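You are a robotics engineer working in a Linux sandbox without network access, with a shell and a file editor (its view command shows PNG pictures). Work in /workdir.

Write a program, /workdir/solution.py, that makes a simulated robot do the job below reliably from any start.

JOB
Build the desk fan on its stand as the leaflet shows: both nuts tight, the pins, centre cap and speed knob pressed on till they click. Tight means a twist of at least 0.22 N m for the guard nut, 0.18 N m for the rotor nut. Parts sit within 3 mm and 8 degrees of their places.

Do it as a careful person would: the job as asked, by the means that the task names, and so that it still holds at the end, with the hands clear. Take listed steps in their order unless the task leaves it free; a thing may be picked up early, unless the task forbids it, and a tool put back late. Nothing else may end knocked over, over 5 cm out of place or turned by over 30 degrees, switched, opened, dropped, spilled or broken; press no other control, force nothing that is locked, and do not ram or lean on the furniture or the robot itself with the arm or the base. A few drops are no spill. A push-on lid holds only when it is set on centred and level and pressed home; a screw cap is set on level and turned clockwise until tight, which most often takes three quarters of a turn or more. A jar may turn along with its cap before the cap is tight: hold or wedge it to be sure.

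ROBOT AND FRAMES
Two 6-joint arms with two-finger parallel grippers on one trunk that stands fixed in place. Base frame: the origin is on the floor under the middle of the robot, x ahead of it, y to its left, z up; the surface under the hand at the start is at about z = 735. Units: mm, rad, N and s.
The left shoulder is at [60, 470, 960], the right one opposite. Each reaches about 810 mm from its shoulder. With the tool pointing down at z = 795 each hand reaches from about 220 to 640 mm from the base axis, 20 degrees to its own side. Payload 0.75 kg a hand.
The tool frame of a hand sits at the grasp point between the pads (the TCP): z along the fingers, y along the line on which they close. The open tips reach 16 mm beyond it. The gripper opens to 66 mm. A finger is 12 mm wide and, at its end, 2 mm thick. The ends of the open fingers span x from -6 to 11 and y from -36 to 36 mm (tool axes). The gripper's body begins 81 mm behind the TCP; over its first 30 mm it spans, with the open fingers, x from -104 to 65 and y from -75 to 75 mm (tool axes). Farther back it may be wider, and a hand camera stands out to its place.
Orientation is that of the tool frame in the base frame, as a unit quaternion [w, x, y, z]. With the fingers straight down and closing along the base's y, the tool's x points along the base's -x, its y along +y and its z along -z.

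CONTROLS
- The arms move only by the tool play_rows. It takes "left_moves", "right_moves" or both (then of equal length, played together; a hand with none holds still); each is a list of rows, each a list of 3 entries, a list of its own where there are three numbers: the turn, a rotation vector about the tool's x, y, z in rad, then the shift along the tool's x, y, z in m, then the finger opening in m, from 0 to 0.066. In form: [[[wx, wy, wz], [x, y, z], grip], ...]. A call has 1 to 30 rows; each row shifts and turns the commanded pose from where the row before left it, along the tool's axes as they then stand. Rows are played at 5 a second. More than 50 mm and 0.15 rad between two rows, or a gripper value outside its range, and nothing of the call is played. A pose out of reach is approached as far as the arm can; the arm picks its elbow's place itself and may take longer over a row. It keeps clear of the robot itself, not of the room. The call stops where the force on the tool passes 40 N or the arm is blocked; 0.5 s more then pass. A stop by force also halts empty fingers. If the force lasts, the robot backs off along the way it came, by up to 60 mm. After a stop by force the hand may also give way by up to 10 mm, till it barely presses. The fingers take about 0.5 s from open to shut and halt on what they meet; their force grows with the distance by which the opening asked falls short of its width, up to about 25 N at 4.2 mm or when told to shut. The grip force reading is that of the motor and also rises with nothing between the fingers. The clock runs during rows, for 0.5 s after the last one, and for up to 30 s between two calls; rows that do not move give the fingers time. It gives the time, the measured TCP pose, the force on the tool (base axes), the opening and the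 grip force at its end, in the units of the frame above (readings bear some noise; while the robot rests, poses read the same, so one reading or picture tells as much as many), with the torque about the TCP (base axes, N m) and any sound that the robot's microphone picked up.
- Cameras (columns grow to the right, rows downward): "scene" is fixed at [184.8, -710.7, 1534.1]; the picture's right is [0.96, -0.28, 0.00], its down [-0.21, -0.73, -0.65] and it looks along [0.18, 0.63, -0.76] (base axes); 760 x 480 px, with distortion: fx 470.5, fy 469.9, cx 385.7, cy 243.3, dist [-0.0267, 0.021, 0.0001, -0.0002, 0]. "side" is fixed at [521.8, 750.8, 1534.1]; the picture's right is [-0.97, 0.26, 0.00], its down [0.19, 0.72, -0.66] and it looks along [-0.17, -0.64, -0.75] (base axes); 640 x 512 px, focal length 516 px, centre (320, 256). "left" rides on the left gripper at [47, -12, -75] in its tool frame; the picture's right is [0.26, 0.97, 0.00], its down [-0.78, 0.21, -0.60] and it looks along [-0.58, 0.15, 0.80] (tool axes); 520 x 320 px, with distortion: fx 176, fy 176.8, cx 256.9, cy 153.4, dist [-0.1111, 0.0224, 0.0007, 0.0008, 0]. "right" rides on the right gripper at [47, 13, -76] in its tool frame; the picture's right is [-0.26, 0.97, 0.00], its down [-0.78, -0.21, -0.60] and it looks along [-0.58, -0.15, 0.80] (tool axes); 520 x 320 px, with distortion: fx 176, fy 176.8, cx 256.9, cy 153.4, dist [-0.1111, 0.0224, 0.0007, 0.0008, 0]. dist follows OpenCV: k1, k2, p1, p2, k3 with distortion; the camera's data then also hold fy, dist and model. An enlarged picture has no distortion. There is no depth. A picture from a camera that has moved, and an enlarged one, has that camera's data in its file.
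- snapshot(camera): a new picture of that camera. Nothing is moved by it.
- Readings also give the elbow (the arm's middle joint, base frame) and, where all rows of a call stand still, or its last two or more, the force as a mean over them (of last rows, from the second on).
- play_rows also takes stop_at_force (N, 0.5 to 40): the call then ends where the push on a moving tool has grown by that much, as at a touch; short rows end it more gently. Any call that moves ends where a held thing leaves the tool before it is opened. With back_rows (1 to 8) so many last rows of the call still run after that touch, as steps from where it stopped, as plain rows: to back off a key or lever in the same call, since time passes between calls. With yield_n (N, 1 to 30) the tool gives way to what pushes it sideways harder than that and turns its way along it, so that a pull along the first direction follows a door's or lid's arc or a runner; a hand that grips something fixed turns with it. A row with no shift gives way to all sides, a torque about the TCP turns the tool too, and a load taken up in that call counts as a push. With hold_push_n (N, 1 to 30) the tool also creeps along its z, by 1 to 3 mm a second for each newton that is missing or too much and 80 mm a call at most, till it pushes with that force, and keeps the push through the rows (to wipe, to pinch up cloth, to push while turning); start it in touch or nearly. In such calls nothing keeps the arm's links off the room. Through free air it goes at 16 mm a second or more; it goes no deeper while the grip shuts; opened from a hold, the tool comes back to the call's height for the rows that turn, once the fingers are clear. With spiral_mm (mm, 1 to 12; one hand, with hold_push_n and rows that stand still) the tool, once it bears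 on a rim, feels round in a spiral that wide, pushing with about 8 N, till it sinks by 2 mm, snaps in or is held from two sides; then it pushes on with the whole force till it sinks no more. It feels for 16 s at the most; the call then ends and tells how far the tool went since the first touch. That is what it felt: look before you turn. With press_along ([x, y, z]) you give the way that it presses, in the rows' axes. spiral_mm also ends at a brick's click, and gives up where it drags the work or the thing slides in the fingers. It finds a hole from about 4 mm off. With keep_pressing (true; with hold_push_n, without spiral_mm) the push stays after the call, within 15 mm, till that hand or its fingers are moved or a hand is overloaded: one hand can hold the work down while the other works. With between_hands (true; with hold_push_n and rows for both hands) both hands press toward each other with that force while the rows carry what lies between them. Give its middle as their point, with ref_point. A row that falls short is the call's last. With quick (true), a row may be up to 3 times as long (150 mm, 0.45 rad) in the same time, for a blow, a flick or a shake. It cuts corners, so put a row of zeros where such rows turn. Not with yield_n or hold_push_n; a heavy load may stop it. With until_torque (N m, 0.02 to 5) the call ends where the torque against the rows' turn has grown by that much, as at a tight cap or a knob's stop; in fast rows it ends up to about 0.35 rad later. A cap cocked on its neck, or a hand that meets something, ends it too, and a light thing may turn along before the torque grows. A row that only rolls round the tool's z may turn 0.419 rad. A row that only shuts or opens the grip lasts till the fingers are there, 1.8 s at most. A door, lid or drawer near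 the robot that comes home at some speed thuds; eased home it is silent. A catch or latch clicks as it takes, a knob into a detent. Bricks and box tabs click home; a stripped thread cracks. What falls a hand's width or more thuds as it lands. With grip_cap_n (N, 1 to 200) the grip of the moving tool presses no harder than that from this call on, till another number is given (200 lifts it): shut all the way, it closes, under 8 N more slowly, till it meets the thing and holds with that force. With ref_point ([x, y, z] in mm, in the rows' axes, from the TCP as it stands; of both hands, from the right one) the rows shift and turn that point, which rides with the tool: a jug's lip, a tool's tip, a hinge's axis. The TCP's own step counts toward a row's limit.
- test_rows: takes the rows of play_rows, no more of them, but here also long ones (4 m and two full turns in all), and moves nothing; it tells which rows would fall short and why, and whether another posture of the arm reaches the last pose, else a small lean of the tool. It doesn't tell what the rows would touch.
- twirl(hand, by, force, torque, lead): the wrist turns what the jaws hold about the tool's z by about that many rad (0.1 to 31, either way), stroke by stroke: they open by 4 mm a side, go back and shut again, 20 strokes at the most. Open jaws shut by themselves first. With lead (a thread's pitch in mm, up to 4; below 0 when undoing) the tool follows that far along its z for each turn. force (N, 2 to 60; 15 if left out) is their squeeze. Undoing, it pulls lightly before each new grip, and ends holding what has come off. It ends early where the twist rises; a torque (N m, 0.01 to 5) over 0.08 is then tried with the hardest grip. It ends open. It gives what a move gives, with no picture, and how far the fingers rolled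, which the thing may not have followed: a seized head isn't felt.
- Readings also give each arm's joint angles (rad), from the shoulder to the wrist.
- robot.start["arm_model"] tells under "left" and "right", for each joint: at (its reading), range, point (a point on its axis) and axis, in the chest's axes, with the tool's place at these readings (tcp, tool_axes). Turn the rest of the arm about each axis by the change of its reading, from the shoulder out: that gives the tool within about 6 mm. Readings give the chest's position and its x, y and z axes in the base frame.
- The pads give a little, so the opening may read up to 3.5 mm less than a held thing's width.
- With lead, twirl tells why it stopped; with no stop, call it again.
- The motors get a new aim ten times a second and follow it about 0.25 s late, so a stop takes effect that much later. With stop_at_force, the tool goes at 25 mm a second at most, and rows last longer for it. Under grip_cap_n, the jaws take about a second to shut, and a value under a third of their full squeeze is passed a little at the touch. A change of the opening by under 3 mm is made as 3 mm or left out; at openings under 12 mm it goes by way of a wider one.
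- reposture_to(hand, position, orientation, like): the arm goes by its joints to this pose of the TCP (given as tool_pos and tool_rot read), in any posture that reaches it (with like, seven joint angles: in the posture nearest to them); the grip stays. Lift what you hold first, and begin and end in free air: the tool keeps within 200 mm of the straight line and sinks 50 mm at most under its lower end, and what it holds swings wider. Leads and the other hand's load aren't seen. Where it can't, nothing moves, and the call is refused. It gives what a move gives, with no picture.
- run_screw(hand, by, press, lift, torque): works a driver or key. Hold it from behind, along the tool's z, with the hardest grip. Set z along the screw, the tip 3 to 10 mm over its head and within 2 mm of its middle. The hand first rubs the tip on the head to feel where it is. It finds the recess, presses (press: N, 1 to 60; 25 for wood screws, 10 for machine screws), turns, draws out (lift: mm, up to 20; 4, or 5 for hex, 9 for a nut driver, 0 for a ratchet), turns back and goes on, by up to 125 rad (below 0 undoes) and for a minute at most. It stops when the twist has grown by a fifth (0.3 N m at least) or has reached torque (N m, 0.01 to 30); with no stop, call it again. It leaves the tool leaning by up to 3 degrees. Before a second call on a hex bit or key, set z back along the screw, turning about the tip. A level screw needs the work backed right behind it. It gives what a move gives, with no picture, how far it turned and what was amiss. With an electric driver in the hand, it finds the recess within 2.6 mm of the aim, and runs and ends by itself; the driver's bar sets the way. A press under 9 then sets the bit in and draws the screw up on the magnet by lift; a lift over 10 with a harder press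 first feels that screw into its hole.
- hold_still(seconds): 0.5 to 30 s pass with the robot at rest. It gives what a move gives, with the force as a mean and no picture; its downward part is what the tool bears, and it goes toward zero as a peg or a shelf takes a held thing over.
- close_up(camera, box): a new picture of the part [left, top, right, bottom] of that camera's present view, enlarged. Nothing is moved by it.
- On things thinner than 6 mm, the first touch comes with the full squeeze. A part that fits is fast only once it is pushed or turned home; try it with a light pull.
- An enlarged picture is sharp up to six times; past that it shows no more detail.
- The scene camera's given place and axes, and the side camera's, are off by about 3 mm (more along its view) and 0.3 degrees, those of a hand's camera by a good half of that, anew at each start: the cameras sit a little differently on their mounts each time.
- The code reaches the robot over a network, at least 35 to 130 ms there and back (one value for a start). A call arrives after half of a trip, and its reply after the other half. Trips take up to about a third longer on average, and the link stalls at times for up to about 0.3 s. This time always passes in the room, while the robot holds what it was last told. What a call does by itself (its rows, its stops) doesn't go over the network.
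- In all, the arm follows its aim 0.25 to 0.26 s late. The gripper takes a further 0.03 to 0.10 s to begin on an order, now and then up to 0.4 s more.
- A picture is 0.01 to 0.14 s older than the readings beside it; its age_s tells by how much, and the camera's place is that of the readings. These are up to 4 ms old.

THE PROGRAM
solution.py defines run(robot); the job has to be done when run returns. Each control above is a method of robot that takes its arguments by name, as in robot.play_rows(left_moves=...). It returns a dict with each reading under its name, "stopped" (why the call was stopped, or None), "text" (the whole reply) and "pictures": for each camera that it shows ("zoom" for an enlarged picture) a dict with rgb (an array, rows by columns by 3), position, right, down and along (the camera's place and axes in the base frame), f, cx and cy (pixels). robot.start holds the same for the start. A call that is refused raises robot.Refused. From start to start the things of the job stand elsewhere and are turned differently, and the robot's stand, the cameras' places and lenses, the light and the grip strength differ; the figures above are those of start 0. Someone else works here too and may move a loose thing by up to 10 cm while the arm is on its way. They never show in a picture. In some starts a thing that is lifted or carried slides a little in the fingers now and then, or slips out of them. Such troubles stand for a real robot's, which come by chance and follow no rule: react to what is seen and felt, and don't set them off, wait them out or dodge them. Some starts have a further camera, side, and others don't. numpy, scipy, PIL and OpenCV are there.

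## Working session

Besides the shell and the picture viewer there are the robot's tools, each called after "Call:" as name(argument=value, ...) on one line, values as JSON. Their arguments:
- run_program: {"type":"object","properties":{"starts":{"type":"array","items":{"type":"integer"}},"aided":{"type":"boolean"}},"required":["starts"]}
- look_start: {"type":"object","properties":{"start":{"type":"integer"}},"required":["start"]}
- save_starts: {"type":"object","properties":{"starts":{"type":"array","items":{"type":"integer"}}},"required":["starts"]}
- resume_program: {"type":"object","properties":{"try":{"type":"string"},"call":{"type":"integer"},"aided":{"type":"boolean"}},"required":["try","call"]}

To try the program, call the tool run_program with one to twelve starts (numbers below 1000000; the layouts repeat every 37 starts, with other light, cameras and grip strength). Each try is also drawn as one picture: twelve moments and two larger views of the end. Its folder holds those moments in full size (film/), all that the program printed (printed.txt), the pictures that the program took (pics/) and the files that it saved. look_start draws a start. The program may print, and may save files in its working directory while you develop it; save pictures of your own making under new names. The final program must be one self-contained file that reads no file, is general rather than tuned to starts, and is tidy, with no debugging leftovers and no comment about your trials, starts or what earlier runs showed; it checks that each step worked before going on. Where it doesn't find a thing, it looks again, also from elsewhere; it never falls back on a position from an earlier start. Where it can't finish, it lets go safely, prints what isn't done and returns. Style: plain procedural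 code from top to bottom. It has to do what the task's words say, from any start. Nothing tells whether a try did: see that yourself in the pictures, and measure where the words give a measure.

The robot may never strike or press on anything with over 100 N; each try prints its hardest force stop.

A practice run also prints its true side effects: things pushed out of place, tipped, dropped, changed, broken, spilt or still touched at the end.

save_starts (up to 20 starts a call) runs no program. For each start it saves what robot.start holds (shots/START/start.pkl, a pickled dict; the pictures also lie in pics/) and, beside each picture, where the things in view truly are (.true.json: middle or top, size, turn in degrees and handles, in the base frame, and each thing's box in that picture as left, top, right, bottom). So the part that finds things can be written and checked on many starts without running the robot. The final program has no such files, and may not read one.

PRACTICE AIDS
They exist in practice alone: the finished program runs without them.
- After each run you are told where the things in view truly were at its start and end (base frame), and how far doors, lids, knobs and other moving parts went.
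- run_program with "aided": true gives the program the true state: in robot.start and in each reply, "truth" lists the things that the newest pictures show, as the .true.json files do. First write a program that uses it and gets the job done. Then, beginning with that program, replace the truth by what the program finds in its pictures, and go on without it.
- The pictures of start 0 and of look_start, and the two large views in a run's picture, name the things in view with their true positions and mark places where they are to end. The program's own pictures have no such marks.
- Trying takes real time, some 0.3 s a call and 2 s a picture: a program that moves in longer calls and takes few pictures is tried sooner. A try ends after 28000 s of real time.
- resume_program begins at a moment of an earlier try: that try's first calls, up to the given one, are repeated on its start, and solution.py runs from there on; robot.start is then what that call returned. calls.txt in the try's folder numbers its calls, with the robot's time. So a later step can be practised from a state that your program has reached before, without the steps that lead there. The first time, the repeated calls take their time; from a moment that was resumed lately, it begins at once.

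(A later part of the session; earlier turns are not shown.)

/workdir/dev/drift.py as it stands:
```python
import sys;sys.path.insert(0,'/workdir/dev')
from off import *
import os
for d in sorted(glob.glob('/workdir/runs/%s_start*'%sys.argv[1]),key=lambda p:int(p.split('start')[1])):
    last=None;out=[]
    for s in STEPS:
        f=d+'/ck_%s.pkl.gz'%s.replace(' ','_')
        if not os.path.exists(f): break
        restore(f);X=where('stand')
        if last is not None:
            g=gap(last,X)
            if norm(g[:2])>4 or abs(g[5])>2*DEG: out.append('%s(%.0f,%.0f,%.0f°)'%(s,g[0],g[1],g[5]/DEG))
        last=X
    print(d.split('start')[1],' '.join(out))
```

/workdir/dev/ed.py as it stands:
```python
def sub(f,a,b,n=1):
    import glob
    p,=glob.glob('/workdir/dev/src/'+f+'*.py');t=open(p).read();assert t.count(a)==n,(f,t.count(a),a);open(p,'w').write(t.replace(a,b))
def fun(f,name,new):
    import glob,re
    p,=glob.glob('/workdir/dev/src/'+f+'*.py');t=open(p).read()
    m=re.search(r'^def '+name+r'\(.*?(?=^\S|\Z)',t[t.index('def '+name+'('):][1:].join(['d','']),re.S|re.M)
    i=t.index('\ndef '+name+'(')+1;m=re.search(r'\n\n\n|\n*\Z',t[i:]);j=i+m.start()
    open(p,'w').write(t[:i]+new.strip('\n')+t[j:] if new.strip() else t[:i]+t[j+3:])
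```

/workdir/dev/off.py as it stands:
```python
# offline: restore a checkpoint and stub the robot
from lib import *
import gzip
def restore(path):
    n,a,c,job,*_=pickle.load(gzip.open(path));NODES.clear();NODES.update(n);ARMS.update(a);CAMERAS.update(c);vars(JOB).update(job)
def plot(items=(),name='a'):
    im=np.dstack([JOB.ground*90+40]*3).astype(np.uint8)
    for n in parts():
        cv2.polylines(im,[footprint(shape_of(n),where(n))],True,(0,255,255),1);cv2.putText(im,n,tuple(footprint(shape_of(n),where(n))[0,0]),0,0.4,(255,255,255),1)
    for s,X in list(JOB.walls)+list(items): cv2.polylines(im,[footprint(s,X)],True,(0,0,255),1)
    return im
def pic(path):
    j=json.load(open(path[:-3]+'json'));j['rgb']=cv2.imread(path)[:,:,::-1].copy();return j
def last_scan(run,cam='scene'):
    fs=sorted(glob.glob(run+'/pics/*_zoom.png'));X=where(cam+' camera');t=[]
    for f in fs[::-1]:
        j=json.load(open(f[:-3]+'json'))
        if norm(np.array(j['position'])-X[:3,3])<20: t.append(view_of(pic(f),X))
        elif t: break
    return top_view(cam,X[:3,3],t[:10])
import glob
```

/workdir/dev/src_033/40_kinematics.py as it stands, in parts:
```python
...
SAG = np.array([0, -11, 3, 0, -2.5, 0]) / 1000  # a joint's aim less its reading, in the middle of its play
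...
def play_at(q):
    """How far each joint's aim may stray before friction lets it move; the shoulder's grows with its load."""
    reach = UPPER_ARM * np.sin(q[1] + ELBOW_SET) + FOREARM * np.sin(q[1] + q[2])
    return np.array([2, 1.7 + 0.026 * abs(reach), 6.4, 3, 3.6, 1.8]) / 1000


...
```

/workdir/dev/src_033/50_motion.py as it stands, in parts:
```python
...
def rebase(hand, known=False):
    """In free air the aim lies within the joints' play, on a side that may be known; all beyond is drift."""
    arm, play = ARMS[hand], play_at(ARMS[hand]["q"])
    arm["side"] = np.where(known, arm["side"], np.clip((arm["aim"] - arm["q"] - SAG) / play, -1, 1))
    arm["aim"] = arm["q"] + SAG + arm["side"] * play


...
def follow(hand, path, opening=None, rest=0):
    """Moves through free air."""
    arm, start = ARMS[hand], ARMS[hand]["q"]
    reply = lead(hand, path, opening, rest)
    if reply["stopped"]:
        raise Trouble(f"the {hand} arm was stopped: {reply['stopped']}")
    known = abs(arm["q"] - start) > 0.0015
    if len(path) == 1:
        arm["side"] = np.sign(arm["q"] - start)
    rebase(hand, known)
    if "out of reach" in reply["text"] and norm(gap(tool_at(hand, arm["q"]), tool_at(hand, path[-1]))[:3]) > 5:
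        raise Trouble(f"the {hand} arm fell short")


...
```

```bash
cd /workdir; python - <<'E'
import sys;sys.path.insert(0,'dev')
from ed import *
sub('50','''    known = abs(arm["q"] - start) > 0.0015
    if len(path) == 1:
        arm["side"] = np.sign(arm["q"] - start)
    rebase(hand, known)
''','''    if len(path) == 1:
        arm["side"] = np.sign(arm["q"] - start)
    unlikely = np.maximum(play_at(arm["q"]) - arm["side"] * (arm["aim"] - arm["q"] - SAG), 0)
    rebase(hand, abs(arm["q"] - start) > 0.0015 + 0.25 * unlikely)
''')
E
for a in "18 254" "7 265" "3 648" "3 710" "3 778"; do set -- $a; echo "## $1"; grep -B9 -A3 -E "^ *$2\.[0-9] c[0-9]+ TROUBLE" runs/033_start$1/log.txt | cut -c1-150; done; grep -B8 -A16 -E "^1209.2 c[0-9]+ TROUBLE" runs/033_start7/log.txt | cut -c1-150
```

```text
## 18
 243.8 c232   see 094 left stand m0.71 n541 s1  [ 0.4 -0.2  0. ] [ 0.1 -0.1  0.1]
 243.8 c233   see 095 scene rear guard m0.92 n730 s1  [ 0.   0.2 -0.8] [ 0.2 -0.1  0.1]
 243.8 c234   see 096 side rear guard m0.94 n725 s3  [-0.6 -0.3  0.5] [ 0.1 -0.1  0. ]
 243.8 c235   see 097 left rear guard m0.92 n671 s0  [0.  0.1 0. ] [-0.  -0.1 -0. ]
 247.1 c237   see 098 left rear guard m0.92 n580 s0  [ 0.   0.1 -0. ] [ 0. -0. -0.]
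 247.1 c238   see 099 left stand m0.76 n609 s1  [-0.3 -0.5 -0. ] [-0.2  0.  -0.1]
 252.5 c244 lined up True rear guard rel [ 0.32  0.17 99.13] [-0.1 -0.  -0.2]
 254.0 c245 pushed rear guard rel [ 2.5   4.   87.61] [0.3 0.3 0.1]
 254.0 c246   see 100 left rear guard m0.51 n525 s14 BAD [-2.1  0.1  8.5] [-1.7 -2.9 -0.7]
 254.0 c246 TROUBLE the rear guard is not in the hand as it should be
 261.6 c250   see 101 left rear guard m0.95 n605 s1  [-0.1 -0.2  0.8] [-0.2 -0.   0. ]
 266.1 c254   see 102 left rear guard m0.92 n675 s2  [-1.   1.4  0.4] [ 0.2 -0.1 -0.2]
 276.4 c260   see 103 scene stand m0.86 n718 s0  [-0.   1.1 -0.8] [ 0. -0.  0.]
## 7
 254.7 c240 pushed rear guard rel [ 1.38  0.18 92.05] [ 0.  -0.2  0.1]
 254.7 c241   see 097 left rear guard m0.91 n538 s16  [-1.4 -1.3  4.3] [-1.9  0.  -0.7]
 254.7 c242   see 098 left stand m0.81 n621 s0  [ 0.1 -0.2 -0.2] [ 0.  -0.1 -0.1]
 254.7 c242 load rear guard rel [-0.58  0.47 97.41] [-1.7  0.4 -0.5] [0.75 2.81 1.8 ]
 257.6 c245   see 099 left rear guard m0.88 n549 s3  [ 1.5  0.5 -4.2] [1.3 0.1 0.5]
 257.6 c246   see 100 left stand m0.72 n600 s0  [ 0.2 -0.2  0. ] [-0.1 -0.1 -0.1]
 263.2 c252 lined up True rear guard rel [-0.63  0.17 98.37] [ 1.6 -0.  -0. ]
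 265.0 c253 pushed rear guard rel [ 2.6   2.52 88.88] [0.9 0.3 0.4]
 265.0 c254   see 101 left rear guard m0.91 n559 s59 BAD [-2.5 -3.2  9.7] [-4.7  0.4 -1.1]
 265.0 c254 TROUBLE the rear guard is not in the hand as it should be
 272.6 c258   see 102 left rear guard m0.94 n626 s3  [-0.8  0.6 -0.7] [ 0.6  1.  -0.3]
 277.7 c262   see 103 left rear guard m0.90 n492 s1  [-1.1 -0.8  0.8] [-0.1 -0.  -0.5]
 287.9 c268   see 104 scene stand m0.83 n736 s1  [-0.3  1.2 -0.5] [-0.  -0.   0.1]
## 3
 626.2 c707   see 386 right stand m0.85 n111 s1  [-0.2 -1.  -0.1] [-0.  -0.1 -0.2]
 626.2 c708   see 387 right rear guard m0.92 n387 s1  [ 0.3  0.1 -0.1] [ 0.  -0.   0.2]
 626.2 c709   see 388 right hub m0.90 n456 s2  [-0.1  0.2  0.1] [-0.3  0.1  0.2]
 632.2 c715 lined up False blade 2 rel [-14.8   -1.68 139.44] [   1.    -0.4 -178.8]
 633.8 c716 pushed blade 2 rel [-18.4   -1.18 137.19] [  -0.9   -0.8 -179. ]
 635.4 c717 bear 4 [ -7.9 -11.3  15.9] [ 0.27  0.37 -0.39]
 648.2 c718   < play_rows stopped in row 5 (right hand): it sank and bears again, or is held from two sides; the commanded pose is now the measured on
 648.2 c718 spiral blade 2 rel [-15.06  -1.67 123.55] [   3.9   -0.7 -179.1]
 648.2 c719   see 389 right blade 2 m0.68 n18 s6 BAD [0.1 0.3 1.5] [ 2.2 -0.4 -0.2]
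 648.2 c719 TROUBLE the blade 2 is not in the hand as it should be
 656.4 c725   see 390 right blade 2 m0.89 n145 s6  [1.7 1.1 0.5] [ 1.5 -1.6 -0.3]
 661.2 c729   see 391 right blade 2 m0.79 n207 s2  [-0.4 -0.8  0. ] [-0.2  0.1  3.1]
 668.5 c733   see 392 scene stand m0.82 n339 s2  [-0.9 -0.2  0.3] [-0.1 -0.  -0.3]
## 3
 698.4 c789   see 437 right stand m0.94 n103 s1  [-0.6 -0.4 -0.2] [ 0.   0.  -0.5]
 698.4 c790   see 438 right rear guard m0.91 n388 s1  [ 0.4  0.1 -0.3] [0.  0.  0.1]
 698.4 c791   see 439 right hub m0.91 n474 s19  [ 0.1  0.  -0.1] [-0.4  0.   1.9]
 704.0 c797 lined up False blade 2 rel [-18.21   0.31 139.92] [  -0.3   -0.1 -178.1]
 705.6 c798 pushed blade 2 rel [-16.98  -0.33 137.52] [  -0.2   -0.3 -178.3]
 707.5 c799 bear 4 [-3.5 -3.3  5.6] [-1.8  -1.51 -0.23]
 710.8 c800   < play_rows stopped in row 5 (right hand): it sank and bears again, or is held from two sides; the commanded pose is now the measured on
 710.8 c800 spiral blade 2 rel [-12.6   -2.07 124.02] [   3.    -0.1 -178.2]
 710.8 c801   see 440 right blade 2 m0.76 n22 s1 BAD [ 0.  -0.2  0.2] [ 1.   0.  -0.3]
 710.8 c801 TROUBLE the blade 2 is not in the hand as it should be
 719.5 c807   see 441 right blade 2 m0.90 n154 s1  [ 0.6  0.3 -0.2] [ 0.5 -0.7  0.1]
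 724.5 c811   see 442 right blade 2 m0.84 n212 s2  [ 0.4 -0.1  0.1] [-0.2  0.   3.2]
 731.7 c815   see 443 scene stand m0.78 n341 s15  [-2.4 -3.9  0.4] [-0.1 -0.  -0.3]
## 3
 759.8 c869   see 488 right stand m0.96 n109 s1  [-0.2 -0.9 -0. ] [ 0.  -0.  -0.3]
 759.8 c870   see 489 right rear guard m0.92 n397 s1  [ 0.3  0.1 -0.1] [ 0.1 -0.1  0.2]
 759.8 c871   see 490 right hub m0.93 n454 s10  [ 0.1  0.1 -0. ] [-0.3  0.   1.3]
 762.2 c873 lined up True blade 2 rel [-17.51  -0.79 141.29] [   0.1    0.3 -177.8]
 764.0 c874 pushed blade 2 rel [-18.96  -1.72 137.59] [  -1.    -0.5 -177.9]
 765.2 c875 bear 4 [1.6 2.1 9. ] [-0.02 -0.05 -0.39]
 778.4 c876   < play_rows stopped in row 5 (right hand): it sank and bears again, or is held from two sides; the commanded pose is now the measured on
 778.4 c876 spiral blade 2 rel [-14.02  -0.8  123.56] [   1.7   -1.3 -178.1]
 778.4 c877   see 491 right blade 2 m0.96 n16 s5 BAD [0.1 0.4 1.2] [ 1.8 -0.4 -0.1]
 778.4 c877 TROUBLE the blade 2 is not in the hand as it should be
 787.1 c883   see 492 right blade 2 m0.92 n129 s3  [0.7 0.6 1. ] [ 1.4 -1.3  0.1]
 792.2 c887   see 493 right blade 2 m0.82 n202 s0  [ 0.1 -0.4  0.1] [-0.2  0.1 -0. ]
 799.5 c891   see 494 scene stand m0.80 n349 s9  [-1.1 -2.9  0.2] [-0.1 -0.  -0.9]
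1190.7 c1350 CHECKPOINT rotor nut real 2189
1190.7 c1350 ===== front guard
1190.7 c1350 PLAN front guard right cost 0.05 True [ 398. -104.  870.] tilt [0. 0.]
1199.1 c1352   see 715 right front guard m0.88 n581 s1  [ 0.2  0.8 -0.4] [ 0.2 -0.  -0.1]
1200.7 c1354   see 716 right front guard m0.85 n582 s1  [ 0.1  0.1 -0.4] [ 0.1 -0.   0.1]
1203.7 c1356 grip front guard 42.0 [ 0.11 -0.55 -0.43]
1205.3 c1358   see 717 right front guard m0.83 n558 s0  [ 0.2  0.8 -0.1] [-0.  -0.  -0.3]
1209.2 c1359   < play_rows stopped in row 12 (right hand): the held thing left the tool; the commanded pose is now the measured one ['heard: thud']
1209.2 c1359 TROUBLE the right arm was stopped: stopped in row 12 (right hand): the held thing left the tool; the commanded pose is now the measured o
1219.6 c1366   see 718 scene stand m0.71 n309 s1  [ 0.5 -0.5 -1.2] [-0.1 -0.  -0. ]
1219.6 c1367   see 719 side stand m0.76 n293 s0  [ 0.4  1.1 -1.8] [ 0. -0.  0.]
1219.6 c1368   see 720 scene rear guard m0.90 n743 s0  [-0.3  0.3  0.8] [-0.   0.   0.1]
1219.6 c1369   see 721 side rear guard m0.90 n743 s0  [-0.1 -0.4  0.5] [-0. -0.  0.]
1219.6 c1370   see 722 scene cap m0.94 n101 s0  [ 0.1 -0.  -0.3] [ 0.   0.  -0.4]
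1219.6 c1371   see 723 scene pin 1 m0.83 n47 s0  [ 1.  -1.6 -3. ] [ 0.2 -0.  -0.2]
1219.6 c1372   see 724 scene pin 2 m0.79 n43 s0  [0. 0. 0.] [ 0.2 -0.4  0.2]
1219.6 c1373   see 725 scene pin 3 m0.79 n43 s0  [-0.3  0.5  0.7] [0.1 0.4 0. ]
1219.6 c1374   see 726 scene pin 4 m0.81 n42 s0  [ 1.7 -2.8 -3.9] [-0.1  0.2 -0.3]
1219.6 c1374 GONE ['front guard']
1219.6 c1384   seed front guard [ 580. -368.  751.] 0.84 657
1219.6 c1384 PLAN front guard right cost 0.05 True [ 398. -104.  870.] tilt [0. 0.]
1229.9 c1386   see 727 right front guard m0.85 n629 s1  [ 0.5  0.3 -0.5] [ 0.2 -0.1 -0.1]
1231.4 c1388   see 728 right front guard m0.83 n622 s1  [-0.3  0.  -0.2] [ 0.  -0.   0.1]
1235.0 c1391 grip front guard 41.8 [ 0.27 -0.39 -0.12]
1236.6 c1393   see 729 right front guard m0.80 n633 s0  [ 0.5  0.3 -0.2] [-0.  -0.  -0.4]
```

```bash
cd /workdir; export OMP_NUM_THREADS=1; python dev/drift.py 033; for d in runs/033_start*; do echo "## $d"; awk '/=====/{if(s)print s; s=""; on=($5=="nut")} on&&/ twist /{s=s" "$4"@"$5} on&&/ stroke /{s=s" |S"$4"/"$5}' $d/log.txt | cut -c1-420; done
```

```text
0 guard nut(-4,-1,0°)
1 guard nut(-14,5,-3°) hub(-5,3,-2°) blade 3(-4,-1,-1°) rotor nut(-5,-1,-1°)
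2 guard nut(-7,1,-4°) rotor nut(2,-0,-2°)
3 guard nut(1,-1,-10°) blade 1(-0,-4,-2°) blade 2(-3,-9,-1°) rotor nut(0,0,-2°)
7 guard nut(-6,-5,-4°)
9 guard nut(-3,3,-3°)
18 guard nut(2,5,-2°)
19 guard nut(-4,4,-1°)
49 guard nut(-4,-18,-10°)
115 guard nut(-2,5,-5°) rotor nut(-2,5,-2°)
116 knob(-4,3,2°) guard nut(-5,5,-2°)
117 guard nut(-1,-4,-2°)
## runs/033_start0
 |S8.0/2.84 |S7.6/2.83 |S6.4/2.85 |S5.1/2.85 |S3.8/2.85 |S2.5/2.84 |S1.2/2.14 0.05@6.2 0.29@6.2 0.44@6.0 0.5@5.4
 |S7.2/2.84 |S6.8/2.84 |S5.6/2.84 |S4.6/2.84 |S3.5/2.84 |S2.4/2.84 |S1.1/2.14 0.1@5.8 0.16@5.8 0.13@5.7 0.17@5.7 0.18@5.7 0.21@5.6 0.25@5.6 0.24@5.6 0.23@5.5 0.25@5.4 0.23@5.4 0.28@5.4 0.24@5.4 0.29@5.4 0.3@5.3 0.32@5.2
## runs/033_start1
 |S8.1/2.84 |S7.6/2.85 |S6.3/2.84 |S5.1/2.83 |S3.8/2.85 |S2.5/2.84 |S1.2/2.12 0.07@6.2 0.18@5.9 -0.06@5.0 -0.08@4.7 -0.11@4.0 0.0@3.9 0.13@3.6 0.13@3.1 0.34@3.0 0.35@2.8
 |S6.9/2.84 |S6.6/2.84 |S5.7/2.85 |S4.6/2.85 |S3.6/2.85 |S2.1/2.14 |S1.1/2.15 0.16@5.0 0.23@4.9 0.19@4.9 0.24@4.8 0.22@4.8 0.25@4.7 0.29@4.8 0.26@4.8 0.3@4.7 0.33@4.8 0.32@4.7
## runs/033_start115
 |S8.1/2.85 |S7.7/2.85 |S6.4/2.84 |S5.1/2.84 |S3.9/2.83 |S2.7/2.85 |S1.3/2.14 0.08@6.3 0.34@6.2 0.59@6.2 0.62@6.1
 |S7.3/2.84 |S7.0/2.84 |S5.8/2.84 |S4.6/2.84 |S3.5/2.84 |S2.3/2.84 |S1.1/2.14 0.12@7.2 0.17@7.1 0.16@7.1 0.2@7.1 0.18@7.1 0.18@7.0 0.23@7.0 0.18@7.0 0.19@7.0 0.23@7.0 0.24@6.9 0.24@6.9 0.02@6.3 0.07@5.8 0.12@5.9 0.22@5.9 0.22@5.8 0.23@5.7 0.15@5.2 0.25@4.9 0.25@4.8 0.19@4.5 |S0.2/-0.86 0.15@7.3 0.23@7.3 0.24@7.3 0.25@7.2 0.18@7.0 0.19@6.9 0.25@6.8 0.21@6.7 0.15@6.0 0.26@5.8 0.24@5.8 0.27@5.8 0.27@5.8 0.13@5.7 0.09@5.
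## runs/033_start116
 |S8.2/2.84 |S7.9/2.84 |S6.5/2.84 |S5.2/2.84 |S4.1/2.84 |S2.7/2.83 |S1.4/2.15 0.07@5.8 0.29@5.7 0.44@5.6 0.5@5.5
 |S7.5/2.84 |S6.8/2.84 |S5.9/2.85 |S4.6/2.84 |S3.6/2.84 |S2.3/2.84 |S1.3/2.15 0.1@7.6 0.12@7.6 0.13@7.6 0.12@7.6 0.15@7.5 0.14@7.5 0.14@7.5 0.17@7.5 0.19@7.4 0.21@7.4 0.17@7.4 0.16@7.4 0.18@7.3 0.2@7.3 0.2@7.3 0.25@7.3 0.32@7.2 0.25@7.2 0.27@7.2 0.31@6.8 0.31@6.8
## runs/033_start117
 |S7.8/2.84 |S7.6/2.84 |S6.3/2.85 |S5.0/2.84 |S3.7/2.84 |S2.4/2.84 |S1.2/2.14 0.06@6.1 0.29@6.1 0.39@6.1 0.51@6.1
 |S6.9/2.84 |S6.7/2.84 |S5.4/2.83 |S4.5/2.84 |S3.3/2.84 |S2.0/2.14 |S1.1/2.13 0.09@6.6 0.11@6.6 0.16@6.6 0.1@6.5 0.14@6.5 0.16@6.5 0.21@6.4 0.17@6.4 0.24@6.4 0.25@6.4 0.2@6.3 0.25@6.3 0.25@6.3 0.24@6.3 0.23@6.3 0.27@6.2 0.28@6.2 0.29@6.2 0.34@6.1 0.35@6.1
## runs/033_start18
 |S8.4/2.84 |S7.8/2.84 |S6.5/2.84 |S5.4/2.84 |S4.0/2.83 |S2.8/2.84 |S1.5/2.14 0.09@7.3 -0.0@5.9 0.13@5.7 0.23@5.4 0.15@4.9 0.18@4.7 0.29@4.5 0.28@4.4 0.3@4.4 0.37@4.3 0.43@4.0
 |S8.5/2.84 |S6.8/2.85 |S5.7/2.84 |S4.6/2.84 |S3.4/2.84 |S2.2/2.14 |S1.1/2.14 0.21@5.9 0.22@5.9 0.21@5.9 0.28@5.9 0.29@5.9 0.31@5.9 0.34@5.8
## runs/033_start19
 |S8.4/2.84 |S7.6/2.83 |S6.3/2.84 |S5.1/2.84 |S3.8/2.84 |S2.6/2.84 |S1.3/2.15 -0.0@5.5 0.24@5.3 0.31@4.6 0.05@3.6 -0.05@2.7 -0.04@2.2 |S0.2/-0.34 -0.02@7.8 0.06@7.4 0.07@7.0 0.05@6.1 0.13@5.8 0.15@5.4 0.13@5.0 0.17@4.9 0.32@4.9 0.36@4.8
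 |S7.0/2.85 |S6.6/2.84 |S5.4/2.84 |S4.3/2.84 |S3.3/2.84 |S2.1/2.14 |S1.1/2.15 0.12@6.3 0.21@6.3 0.22@6.4 0.24@6.4 0.24@6.4 0.24@6.3 0.23@6.1 0.23@6.0 0.28@6.0 0.31@6.0 0.29@6.0 0.33@5.9 0.27@5.9 0.27@5.8 0.31@5.8 0.35@5.8
## runs/033_start2
 |S8.3/2.84 |S7.7/2.84 |S6.4/2.84 |S5.1/2.84 |S3.8/2.84 |S2.5/2.84 |S1.1/2.15 0.06@6.3 0.2@6.2 0.16@6.0 0.21@5.8 0.22@5.8 0.26@5.7 0.33@5.4 0.39@5.3 0.52@5.2
 |S7.0/2.85 |S6.7/2.83 |S5.6/2.84 |S4.5/2.85 |S3.4/2.85 |S2.1/2.15 |S1.1/2.14 0.11@5.5 0.17@5.5 0.18@5.5 0.13@5.4 0.21@5.4 0.19@5.4 0.24@5.3 0.21@5.4 0.21@5.3 0.29@5.3 0.26@5.2 0.3@5.3 0.31@5.2 0.38@5.1
## runs/033_start3
 |S7.9/2.84 |S7.6/2.84 |S6.3/2.84 |S5.0/2.84 |S3.7/2.84 |S2.6/2.83 |S1.2/2.14 0.05@6.4 -0.09@5.1 -0.02@2.6 0.09@2.3 |S0.1/-0.76 0.23@6.5 0.38@6.5 0.41@6.1
 |S9.2/2.84 |S6.7/2.84 |S5.7/2.84 |S4.5/2.83 |S3.4/2.85 |S2.5/2.83 |S0.9/2.14 0.1@4.8 0.17@4.6 0.14@4.6 0.21@4.5 0.21@4.5 0.2@4.1 0.19@4.1 0.24@4.0 0.24@4.0 0.28@4.0 0.23@3.9 0.22@3.9 0.27@3.8 0.27@3.8 0.26@3.7 0.32@3.7 0.3@3.7
## runs/033_start49
 |S8.4/2.84 |S7.9/2.84 |S6.6/2.84 |S5.4/2.84 |S4.2/2.83 |S2.8/2.84 |S1.5/2.13 0.08@6.5 -0.1@6.0 -0.05@5.1 -0.01@4.6 0.03@4.3 0.0@4.0 0.04@3.5 0.03@3.1 0.2@3.0 0.35@2.9 0.35@2.7
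 |S9.5/2.84 |S7.0/2.84 |S5.9/2.84 |S4.8/2.84 |S3.6/2.84 |S2.5/2.85 |S1.1/2.14 0.11@8.4 0.18@8.3 0.12@8.3 0.13@8.3 0.11@8.3 0.11@8.3 0.21@8.3 0.2@8.2 0.16@8.2 0.17@8.2 0.22@8.1 0.16@8.1 0.24@8.1 0.22@8.1 0.23@8.0 0.24@8.0 0.26@7.9 0.27@7.8 0.23@7.7 0.21@7.6 0.14@7.3 0.2@7.2 |S0.4/-0.59 0.13@6.5 0.16@6.5 0.22@6.5 0.2@6.4 0.25@6.4 0.26@6.4 0.25@6.3 0.33@6.3 0.33@6.2
## runs/033_start7
 |S8.0/2.84 |S7.7/2.83 |S6.5/2.84 |S5.1/2.84 |S3.9/2.83 |S2.6/2.84 |S1.4/2.14 0.06@7.0 0.28@6.9 0.33@6.6 0.35@6.1 -0.02@4.8 -0.1@4.4 0.01@4.0 0.05@3.6 0.08@3.3 0.05@3.0 0.16@2.8 0.4@2.7 0.36@2.7
 |S7.1/2.84 |S6.8/2.85 |S5.6/2.84 |S4.5/2.84 |S3.3/2.84 |S2.2/2.14 |S1.2/2.14 0.13@7.1 0.17@7.1 0.21@7.0 0.17@7.0 0.17@7.0 0.2@6.9 0.22@6.9 0.21@6.9 0.2@6.8 0.23@6.8 0.23@6.8 0.23@6.8 0.22@6.7 0.24@6.7 0.25@6.7 0.14@6.5 0.05@5.8 0.15@5.7 0.17@5.6 0.21@5.4 0.16@5.1 0.15@4.8 |S0.3/-0.25 0.09@5.7 0.12@5.6 0.08@5.4 0.06@5.2 0.08@4.9 0.09@4.8 0.09@4.5 0.13@4.4 0.14@4.1 0.22@4.1 0.25@4.0 0.28@3.7 0.29@3.3 0.32@3.1
## runs/033_start9
 |S8.1/2.83 |S7.7/2.84 |S6.4/2.84 |S5.1/2.84 |S3.8/2.83 |S2.6/2.84 |S1.3/2.14 0.11@5.5 0.14@5.2 0.21@5.2 0.24@5.0 0.31@4.7 0.34@4.4 0.38@4.1 0.41@4.0
 |S6.8/2.84 |S6.8/2.84 |S5.7/2.84 |S4.5/2.84 |S3.7/2.84 |S2.2/2.14 |S1.2/2.15 0.12@4.6 0.13@4.6 0.13@4.5 0.18@4.5 0.19@4.5 0.21@4.5 0.19@4.5 0.22@4.5 0.18@4.4 0.22@4.4 0.25@4.4 0.26@4.4 0.25@4.3 0.19@4.3 0.25@4.3 0.25@4.3 0.3@4.2 0.32@4.2 0.31@4.2
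```

```bash
cd /workdir; wc -l dev/src/*.py; cat dev/final.py; cat dev/x.sh; cat dev/ed.py
```

```text
    24 dev/src/00_head.py
    87 dev/src/10_geometry.py
   113 dev/src/20_shapes.py
   130 dev/src/25_parts.py
   176 dev/src/30_fitting.py
    96 dev/src/40_kinematics.py
   114 dev/src/45_belief.py
   144 dev/src/50_motion.py
   121 dev/src/55_looking.py
   121 dev/src/57_survey.py
   292 dev/src/60_planning.py
   135 dev/src/65_finding.py
    85 dev/src/70_handling.py
   174 dev/src/75_site.py
   212 dev/src/80_mounting.py
    93 dev/src/85_nuts.py
   118 dev/src/90_job.py
  2235 total
# builds the tidy solution.py: the sources without their '# dev' lines
import glob,ast,builtins,sys,collections
txt=''.join(open(f).read() for f in sorted(glob.glob('/workdir/dev/src/*.py')))
txt='\n'.join(l for l in txt.split('\n') if not l.endswith('# dev')).rstrip()+'\n'
tree=ast.parse(txt)
for k,l in enumerate(txt.split('\n')):
    if len(l)>120 or l!=l.rstrip(): print('long',k+1,l[:60])
top={n.name for n in tree.body if isinstance(n,(ast.FunctionDef,ast.ClassDef))}
for n in tree.body:
    if isinstance(n,ast.Assign): top|={x.id for t in n.targets for x in ast.walk(t) if isinstance(x,ast.Name)}
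    if isinstance(n,(ast.Import,ast.ImportFrom)): top|={a.asname or a.name for a in n.names}
loads=collections.Counter(x.id for x in ast.walk(tree) if isinstance(x,ast.Name) and isinstance(x.ctx,ast.Load))
print('unused',[n for n in top if not loads[n]])
for f in tree.body:
    if isinstance(f,ast.FunctionDef):
        st={x.id for x in ast.walk(f) if isinstance(x,ast.Name) and isinstance(x.ctx,ast.Store)}|{x.arg for x in ast.walk(f) if isinstance(x,ast.arg)}|{x.name for x in ast.walk(f) if isinstance(x,(ast.FunctionDef,ast.ExceptHandler)) and x is not f and x.name}
        ld={x.id for x in ast.walk(f) if isinstance(x,ast.Name) and isinstance(x.ctx,ast.Load)}
        if st-ld-{'_'}: print('unused in',f.name,st-ld-{'_'})
        if ld-st-top-set(dir(builtins)): print('UNDEFINED in',f.name,ld-st-top-set(dir(builtins)))
open(sys.argv[1] if len(sys.argv)>1 else '/workdir/solution.py','w').write(txt);print(len(txt.splitlines()),'lines')
cd /workdir/dev; cat exp/base.py "$@" > exp/cur.py; python build.py exp/cur.py
def sub(f,a,b,n=1):
    import glob
    p,=glob.glob('/workdir/dev/src/'+f+'*.py');t=open(p).read();assert t.count(a)==n,(f,t.count(a),a);open(p,'w').write(t.replace(a,b))
def fun(f,name,new):
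    import glob,re
    p,=glob.glob('/workdir/dev/src/'+f+'*.py');t=open(p).read()
    m=re.search(r'^def '+name+r'\(.*?(?=^\S|\Z)',t[t.index('def '+name+'('):][1:].join(['d','']),re.S|re.M)
    i=t.index('\ndef '+name+'(')+1;m=re.search(r'\n\n\n|\n*\Z',t[i:]);j=i+m.start()
    open(p,'w').write(t[:i]+new.strip('\n')+t[j:] if new.strip() else t[:i]+t[j+3:])
```

```bash
cd /workdir; cat dev/src/00_head.py dev/src/10_geometry.py dev/src/25_parts.py
```

```text
"""Builds the desk fan as its leaflet shows."""
import itertools
from types import SimpleNamespace

import cv2
import numpy as np
from numpy.linalg import norm
from scipy.linalg import block_diag
from scipy.spatial import ConvexHull
from scipy.spatial.transform import Rotation

PI, DEG = np.pi, np.pi / 180
EDGE_NOISE = 1.0  # px
JOB = SimpleNamespace(robot=None, cov=np.zeros((0, 0)), table=735.0, edge=150.0, ground=None, walls=[], planned=[],
                      clicks=0, tried=[])
ARMS = {}  # each hand's readings and what it was last told
CAMERAS = {}  # each camera's whole view
NODES = {}  # all that has a pose: the hands, the cameras and the parts


class Trouble(Exception):
    """A step did not go as planned."""


# ---------------------------------------------------------------- poses (4 x 4, mm)

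def rot(vector):
    return cv2.Rodrigues(np.array(vector, float))[0]


def rotvec(R):
    return Rotation.from_matrix(R[:3, :3]).as_rotvec()


def frame(p=(0, 0, 0), R=np.eye(3)):
    T = np.zeros((*np.shape(p)[:-1], 4, 4))
    T[..., :3, :3], T[..., :3, 3], T[..., 3, 3] = R, p, 1
    return T


def about_z(a):
    c, s, o = np.cos(a), np.sin(a), np.zeros_like(a)
    return np.array([[c, s, o], [-s, c, o], [o, o, o + 1]]).T


def about_y(a):
    return np.array([[np.cos(a), 0, np.sin(a)], [0, 1, 0], [-np.sin(a), 0, np.cos(a)]])


def upright(x=0.0, y=0.0, z=0.0, yaw=0.0):
    return frame((x, y, z), about_z(yaw))


def inv(T):
    return frame(-T[:3, :3].T @ T[:3, 3], T[:3, :3].T)


def apply(T, points):
    return np.asarray(points, float) @ T[:3, :3].T + T[:3, 3]


def moved(T, shift):
    return frame(T[:3, 3] + shift, T[:3, :3])


def nudged(T, step):
    """T shifted by step[:3] and turned about its own origin by step[3:], both in the outer axes."""
    return frame(T[:3, 3] + step[:3], rot(step[3:]) @ T[:3, :3])


def gap(A, B):
    """The step that nudges A to B."""
    return np.r_[B[:3, 3] - A[:3, 3], rotvec(B[:3, :3] @ A[:3, :3].T)]


def unit(v):
    return v / np.maximum(norm(v, axis=-1, keepdims=True), 1e-9)


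def wrap(angle, period=2 * PI):
    return (angle + period / 2) % period - period / 2


def yaw_of(T):
    return np.arctan2(T[1, 0] - T[0, 1], T[0, 0] + T[1, 1])


def lean_of(T):
    return np.arccos(np.clip(T[2, 2], -1, 1))


def spread(mm, deg):
    """The covariance of a pose from its standard deviations along and about the outer axes."""
    return np.diag(np.r_[np.ones(3) * mm, np.ones(3) * deg * DEG] ** 2)


def lever(arm):
    """How a nudge of one pose nudges another that rides at the end of the vector arm."""
    A = np.eye(6)
    A[:3, 3:] = np.cross(np.eye(3), arm).T
    return A


def carried(cov, arm):
    return lever(arm) @ cov @ lever(arm).T


def turned(cov, R):
    return block_diag(R, R) @ cov @ block_diag(R, R).T


# ---------------------------------------------------------------- the parts (mm; z is the fan's axis, 0 at the foot)

def stand_shape():
    stand, vent, post = new_shape(), new_shape(), new_shape()
    arc = circle(34.1, 0, 16)
    corners = ((33.6, 30.6), (-33.6, 30.6), (-33.6, -100.6), (33.6, -100.6))
    foot = np.array([arc[(4 * k + i) % 16] + (x, y, 0) for k, (x, y) in enumerate(corners) for i in range(5)])
    add_block(stand, foot, (0, 0, 17.2), (0.5, 0, 1))
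    add_disc(stand, 60, 93.7, 37.85, rims=(0, 1))
    add_block(stand, rectangle(-17.7, 17.7, -17.7, 17.7, 94.4), (0, 0, 3.3), (2, 2, 2))
    add_disc(stand, 97.7, 109.5, 16, rims=(0, 1), weight=2)
    add_disc(stand, 109.5, 118.7, 5.95, rims=(0, 0), weight=2)
    add_block(stand, rectangle(-4.2, 4.2, -4.2, 4.2, 118.7), (0, 0, 17.7), (1, 2, 1))
    add_disc(stand, 136.4, 166, 3.95, rims=(0, 0), weight=2)
    add_loop(stand, circle(3, 167, 24), 2)
    add_disc(stand, 19.2, 28.2, 2.95, y=-112.1, weight=3)
    add_loop(vent, rectangle(-1.55, 1.55, 71.5, 84.5, 38.2)[:, [2, 0, 1]])
    add_block(post, rectangle(40.7, 50.8, -13, 13, 19.2), (0, 0, 49.6), (0, 0.4, 0.4))
    add_loop(post, circle(9.3, 51.6, 24)[:, [2, 0, 1]] + (0, 0, 54.5))
    return joined((stand, np.eye(4)), (repeated(vent, 18, 10 * DEG), np.eye(4)), (repeated(post, 2), np.eye(4)))


def guard_shape(centre, wire, lug_foot, lug_top):
    """The centre piece with 24 wires, each bent once, and four lugs."""
    spoke, lug = new_shape(), new_shape()
    for a, b in zip(wire, wire[1:]):
        add_tube(spoke, (a[0], 0, a[1]), (b[0], 0, b[1]), 1.06, weight=0.3)
    add_block(lug, rectangle(91, 109.55, -8.1, 8.1, lug_foot), (0, 0, lug_top - lug_foot - 1), (0, 0, 0))
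    foot, top = (rectangle(91, 109.55, -8.1, 8.1, z) for z in (lug_foot, lug_top))
    add_edges(lug, np.r_[foot[:3], top[:3], foot[1:3]], np.r_[foot[1:], top[1:], top[1:3]], 3)
    for half, z in ((3.8, lug_top), (2.82, lug_top - 1)):
        add_loop(lug, rectangle(100 - half, 100 + half, -half, half, z), 2)
    return joined((centre, np.eye(4)), (repeated(spoke, 24, 7.5 * DEG), np.eye(4)),
                  (repeated(lug, 4, PI / 4), np.eye(4)))


def rear_guard_shape():
    shape = new_shape()
    add_disc(shape, 30.5, 44.5, 91.05, 86.9)
    add_tube(shape, (0, 0, 0), (0, 0, 3.5), 36.05, bore=23)
    add_loop(shape, circle(36.05, 3.5))
    add_loop(shape, rectangle(-18.5, 18.5, -18.5, 18.5, 3.5), 3)
    return guard_shape(shape, ((36, 2.55), (77.8, 9.55), (88.4, 30.5)), 36.5, 44.5)


def front_guard_shape():
    shape = new_shape()
    add_disc(shape, 5, 17, 91.05, 86.9)
    add_disc(shape, 0.2, 5, 86, 83.4, rims=(0.5, 0), weight=0.5)
    add_loop(shape, circle(83.4, 5, 96), 0.5)
    add_disc(shape, 44.7, 60.5, 21.9, rims=(0.5, 1), weight=2)
    add_disc(shape, 60.5, 66.7, 4.85, weight=2)
    return guard_shape(shape, ((21.9, 47.9), (75.6, 38.2), (88.4, 17)), 5, 11)


def round_shape(r, height, bore=0.0, shoulder=1.0):
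    shape = new_shape()
    add_disc(shape, 0, height, r, bore, rims=(1, shoulder))
    return shape


def turned_shape(*profile):
    """A convex body of revolution from rings (radius, height, weight); a ring of weight 0 shows only in the outline."""
    shape = new_shape()
    shape["body"] = np.concatenate([circle(r, z) for r, z, _ in profile])
    for r, z, weight in profile:
        add_loop(shape, circle(r, z), weight)
    for (r0, z0, _), (r1, z1, _) in zip(profile, profile[1:]):
        add_tube(shape, (0, 0, z0), (0, 0, z1), r0, r1, weight=0)
    return shape


def cover_shape():
    shape = round_shape(26.05, 15)
    add_loop(shape, circle(4.4, 15, 24), 2)
    return shape


def hub_shape():
    shape, slot = round_shape(26.05, 18, shoulder=0), new_shape()
    add_loop(shape, rectangle(-4.35, 4.35, -4.35, 4.35, 18), 2)
    half = np.array([[13.5, 6, 18], [20.5, 6, 18], [20.5, 2.4, 18], [25.95, 2.4, 18], [25.95, 2.4, 3.9]])
    line = np.r_[half[::-1] * (1, -1, 1), half]
    add_loop(slot, line, 1.5)
    rim = circle(26.05, 18, 68)[1:17]
    add_edges(slot, rim[:-1], rim[1:], 1.5)
    return joined((shape, np.eye(4)), (repeated(slot, 4), np.eye(4)))


def blade_shape():
    """The root stands at the origin and the paddle points along x."""
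    shape, paddle = new_shape(), new_shape()
    add_block(shape, rectangle(-3.2, 3.2, -5.55, 5.55, 0), (0, 0, 25.9), (2, 2, 2))
    add_block(shape, rectangle(3.2, 27.7, -1.77, 1.77, 0), (0, 0, 12.8), (0.5, 0.5, 1))
    outline = [(19.1, -17.5), (20.9, -19.9), (43.6, -27.4), (50.8, -25.8), (56.5, -19.7), (60.9, -12.4), (59.6, 6.8),
               (57.2, 11.9), (52.1, 15.5), (39.1, 17.4), (20.5, 7.3), (19.1, 5.2)]
    add_block(paddle, np.c_[outline, np.full(12, -0.56)], (0, 0, 1.12), (1, 0, 1))
    return joined((shape, np.eye(4)), (paddle, frame((0, 0, 11.1), rot((21.4 * DEG, 0, 0)))))


def pin_shape():
    """The origin is under the head and the shank points down."""
    shape = round_shape(6.45, 11.6)
    add_disc(shape, -11, 0, 2.15, rims=(0, 0))
    add_tube(shape, (0, 0, -13.5), (0, 0, -11), 0.95, 2.15)
    add_loop(shape, circle(0.95, -13.5, 12))
    return shape


def rack_shape():
    shape = new_shape()
    add_block(shape, rectangle(-68, 68, -17.9, 17.9, 0), (0, 0, 18.5), (1e-3, 0, 0.5))
    shape["body"] = shape["edges"][:, :3]
    for x in (-51, -17, 17, 51):
        add_loop(shape, circle(2.8, 18.5, 16, x), 3)
    return shape


SHAPES = {
    "stand": stand_shape(), "knob": turned_shape((13.1, 0, 0), (13.1, 13, 0), (12.6, 14.4, 0), (11.2, 15, 0)),
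    "rear guard": rear_guard_shape(), "guard nut": round_shape(25.05, 12, 16.45), "spacer": round_shape(10, 10, 6.45),
    "hub": hub_shape(), "blade": blade_shape(), "cover": cover_shape(),
    "rotor nut": turned_shape((14.05, 0, 0), (14.05, 15.5, 0.3), (8, 19.7, 0), (2, 21, 0)),
    "front guard": front_guard_shape(), "pin": pin_shape(), "rack": rack_shape(),
    "cap": turned_shape((19, 0, 0), (19, 7.5, 0), (17.5, 10.3, 0.5))}
ROUND = ("knob", "guard nut", "spacer", "cover", "rotor nut", "pin", "cap")
CLICKING = ("knob", "pin", "cap")
TIGHT = {"guard nut": 0.22, "rotor nut": 0.18}  # N m
```

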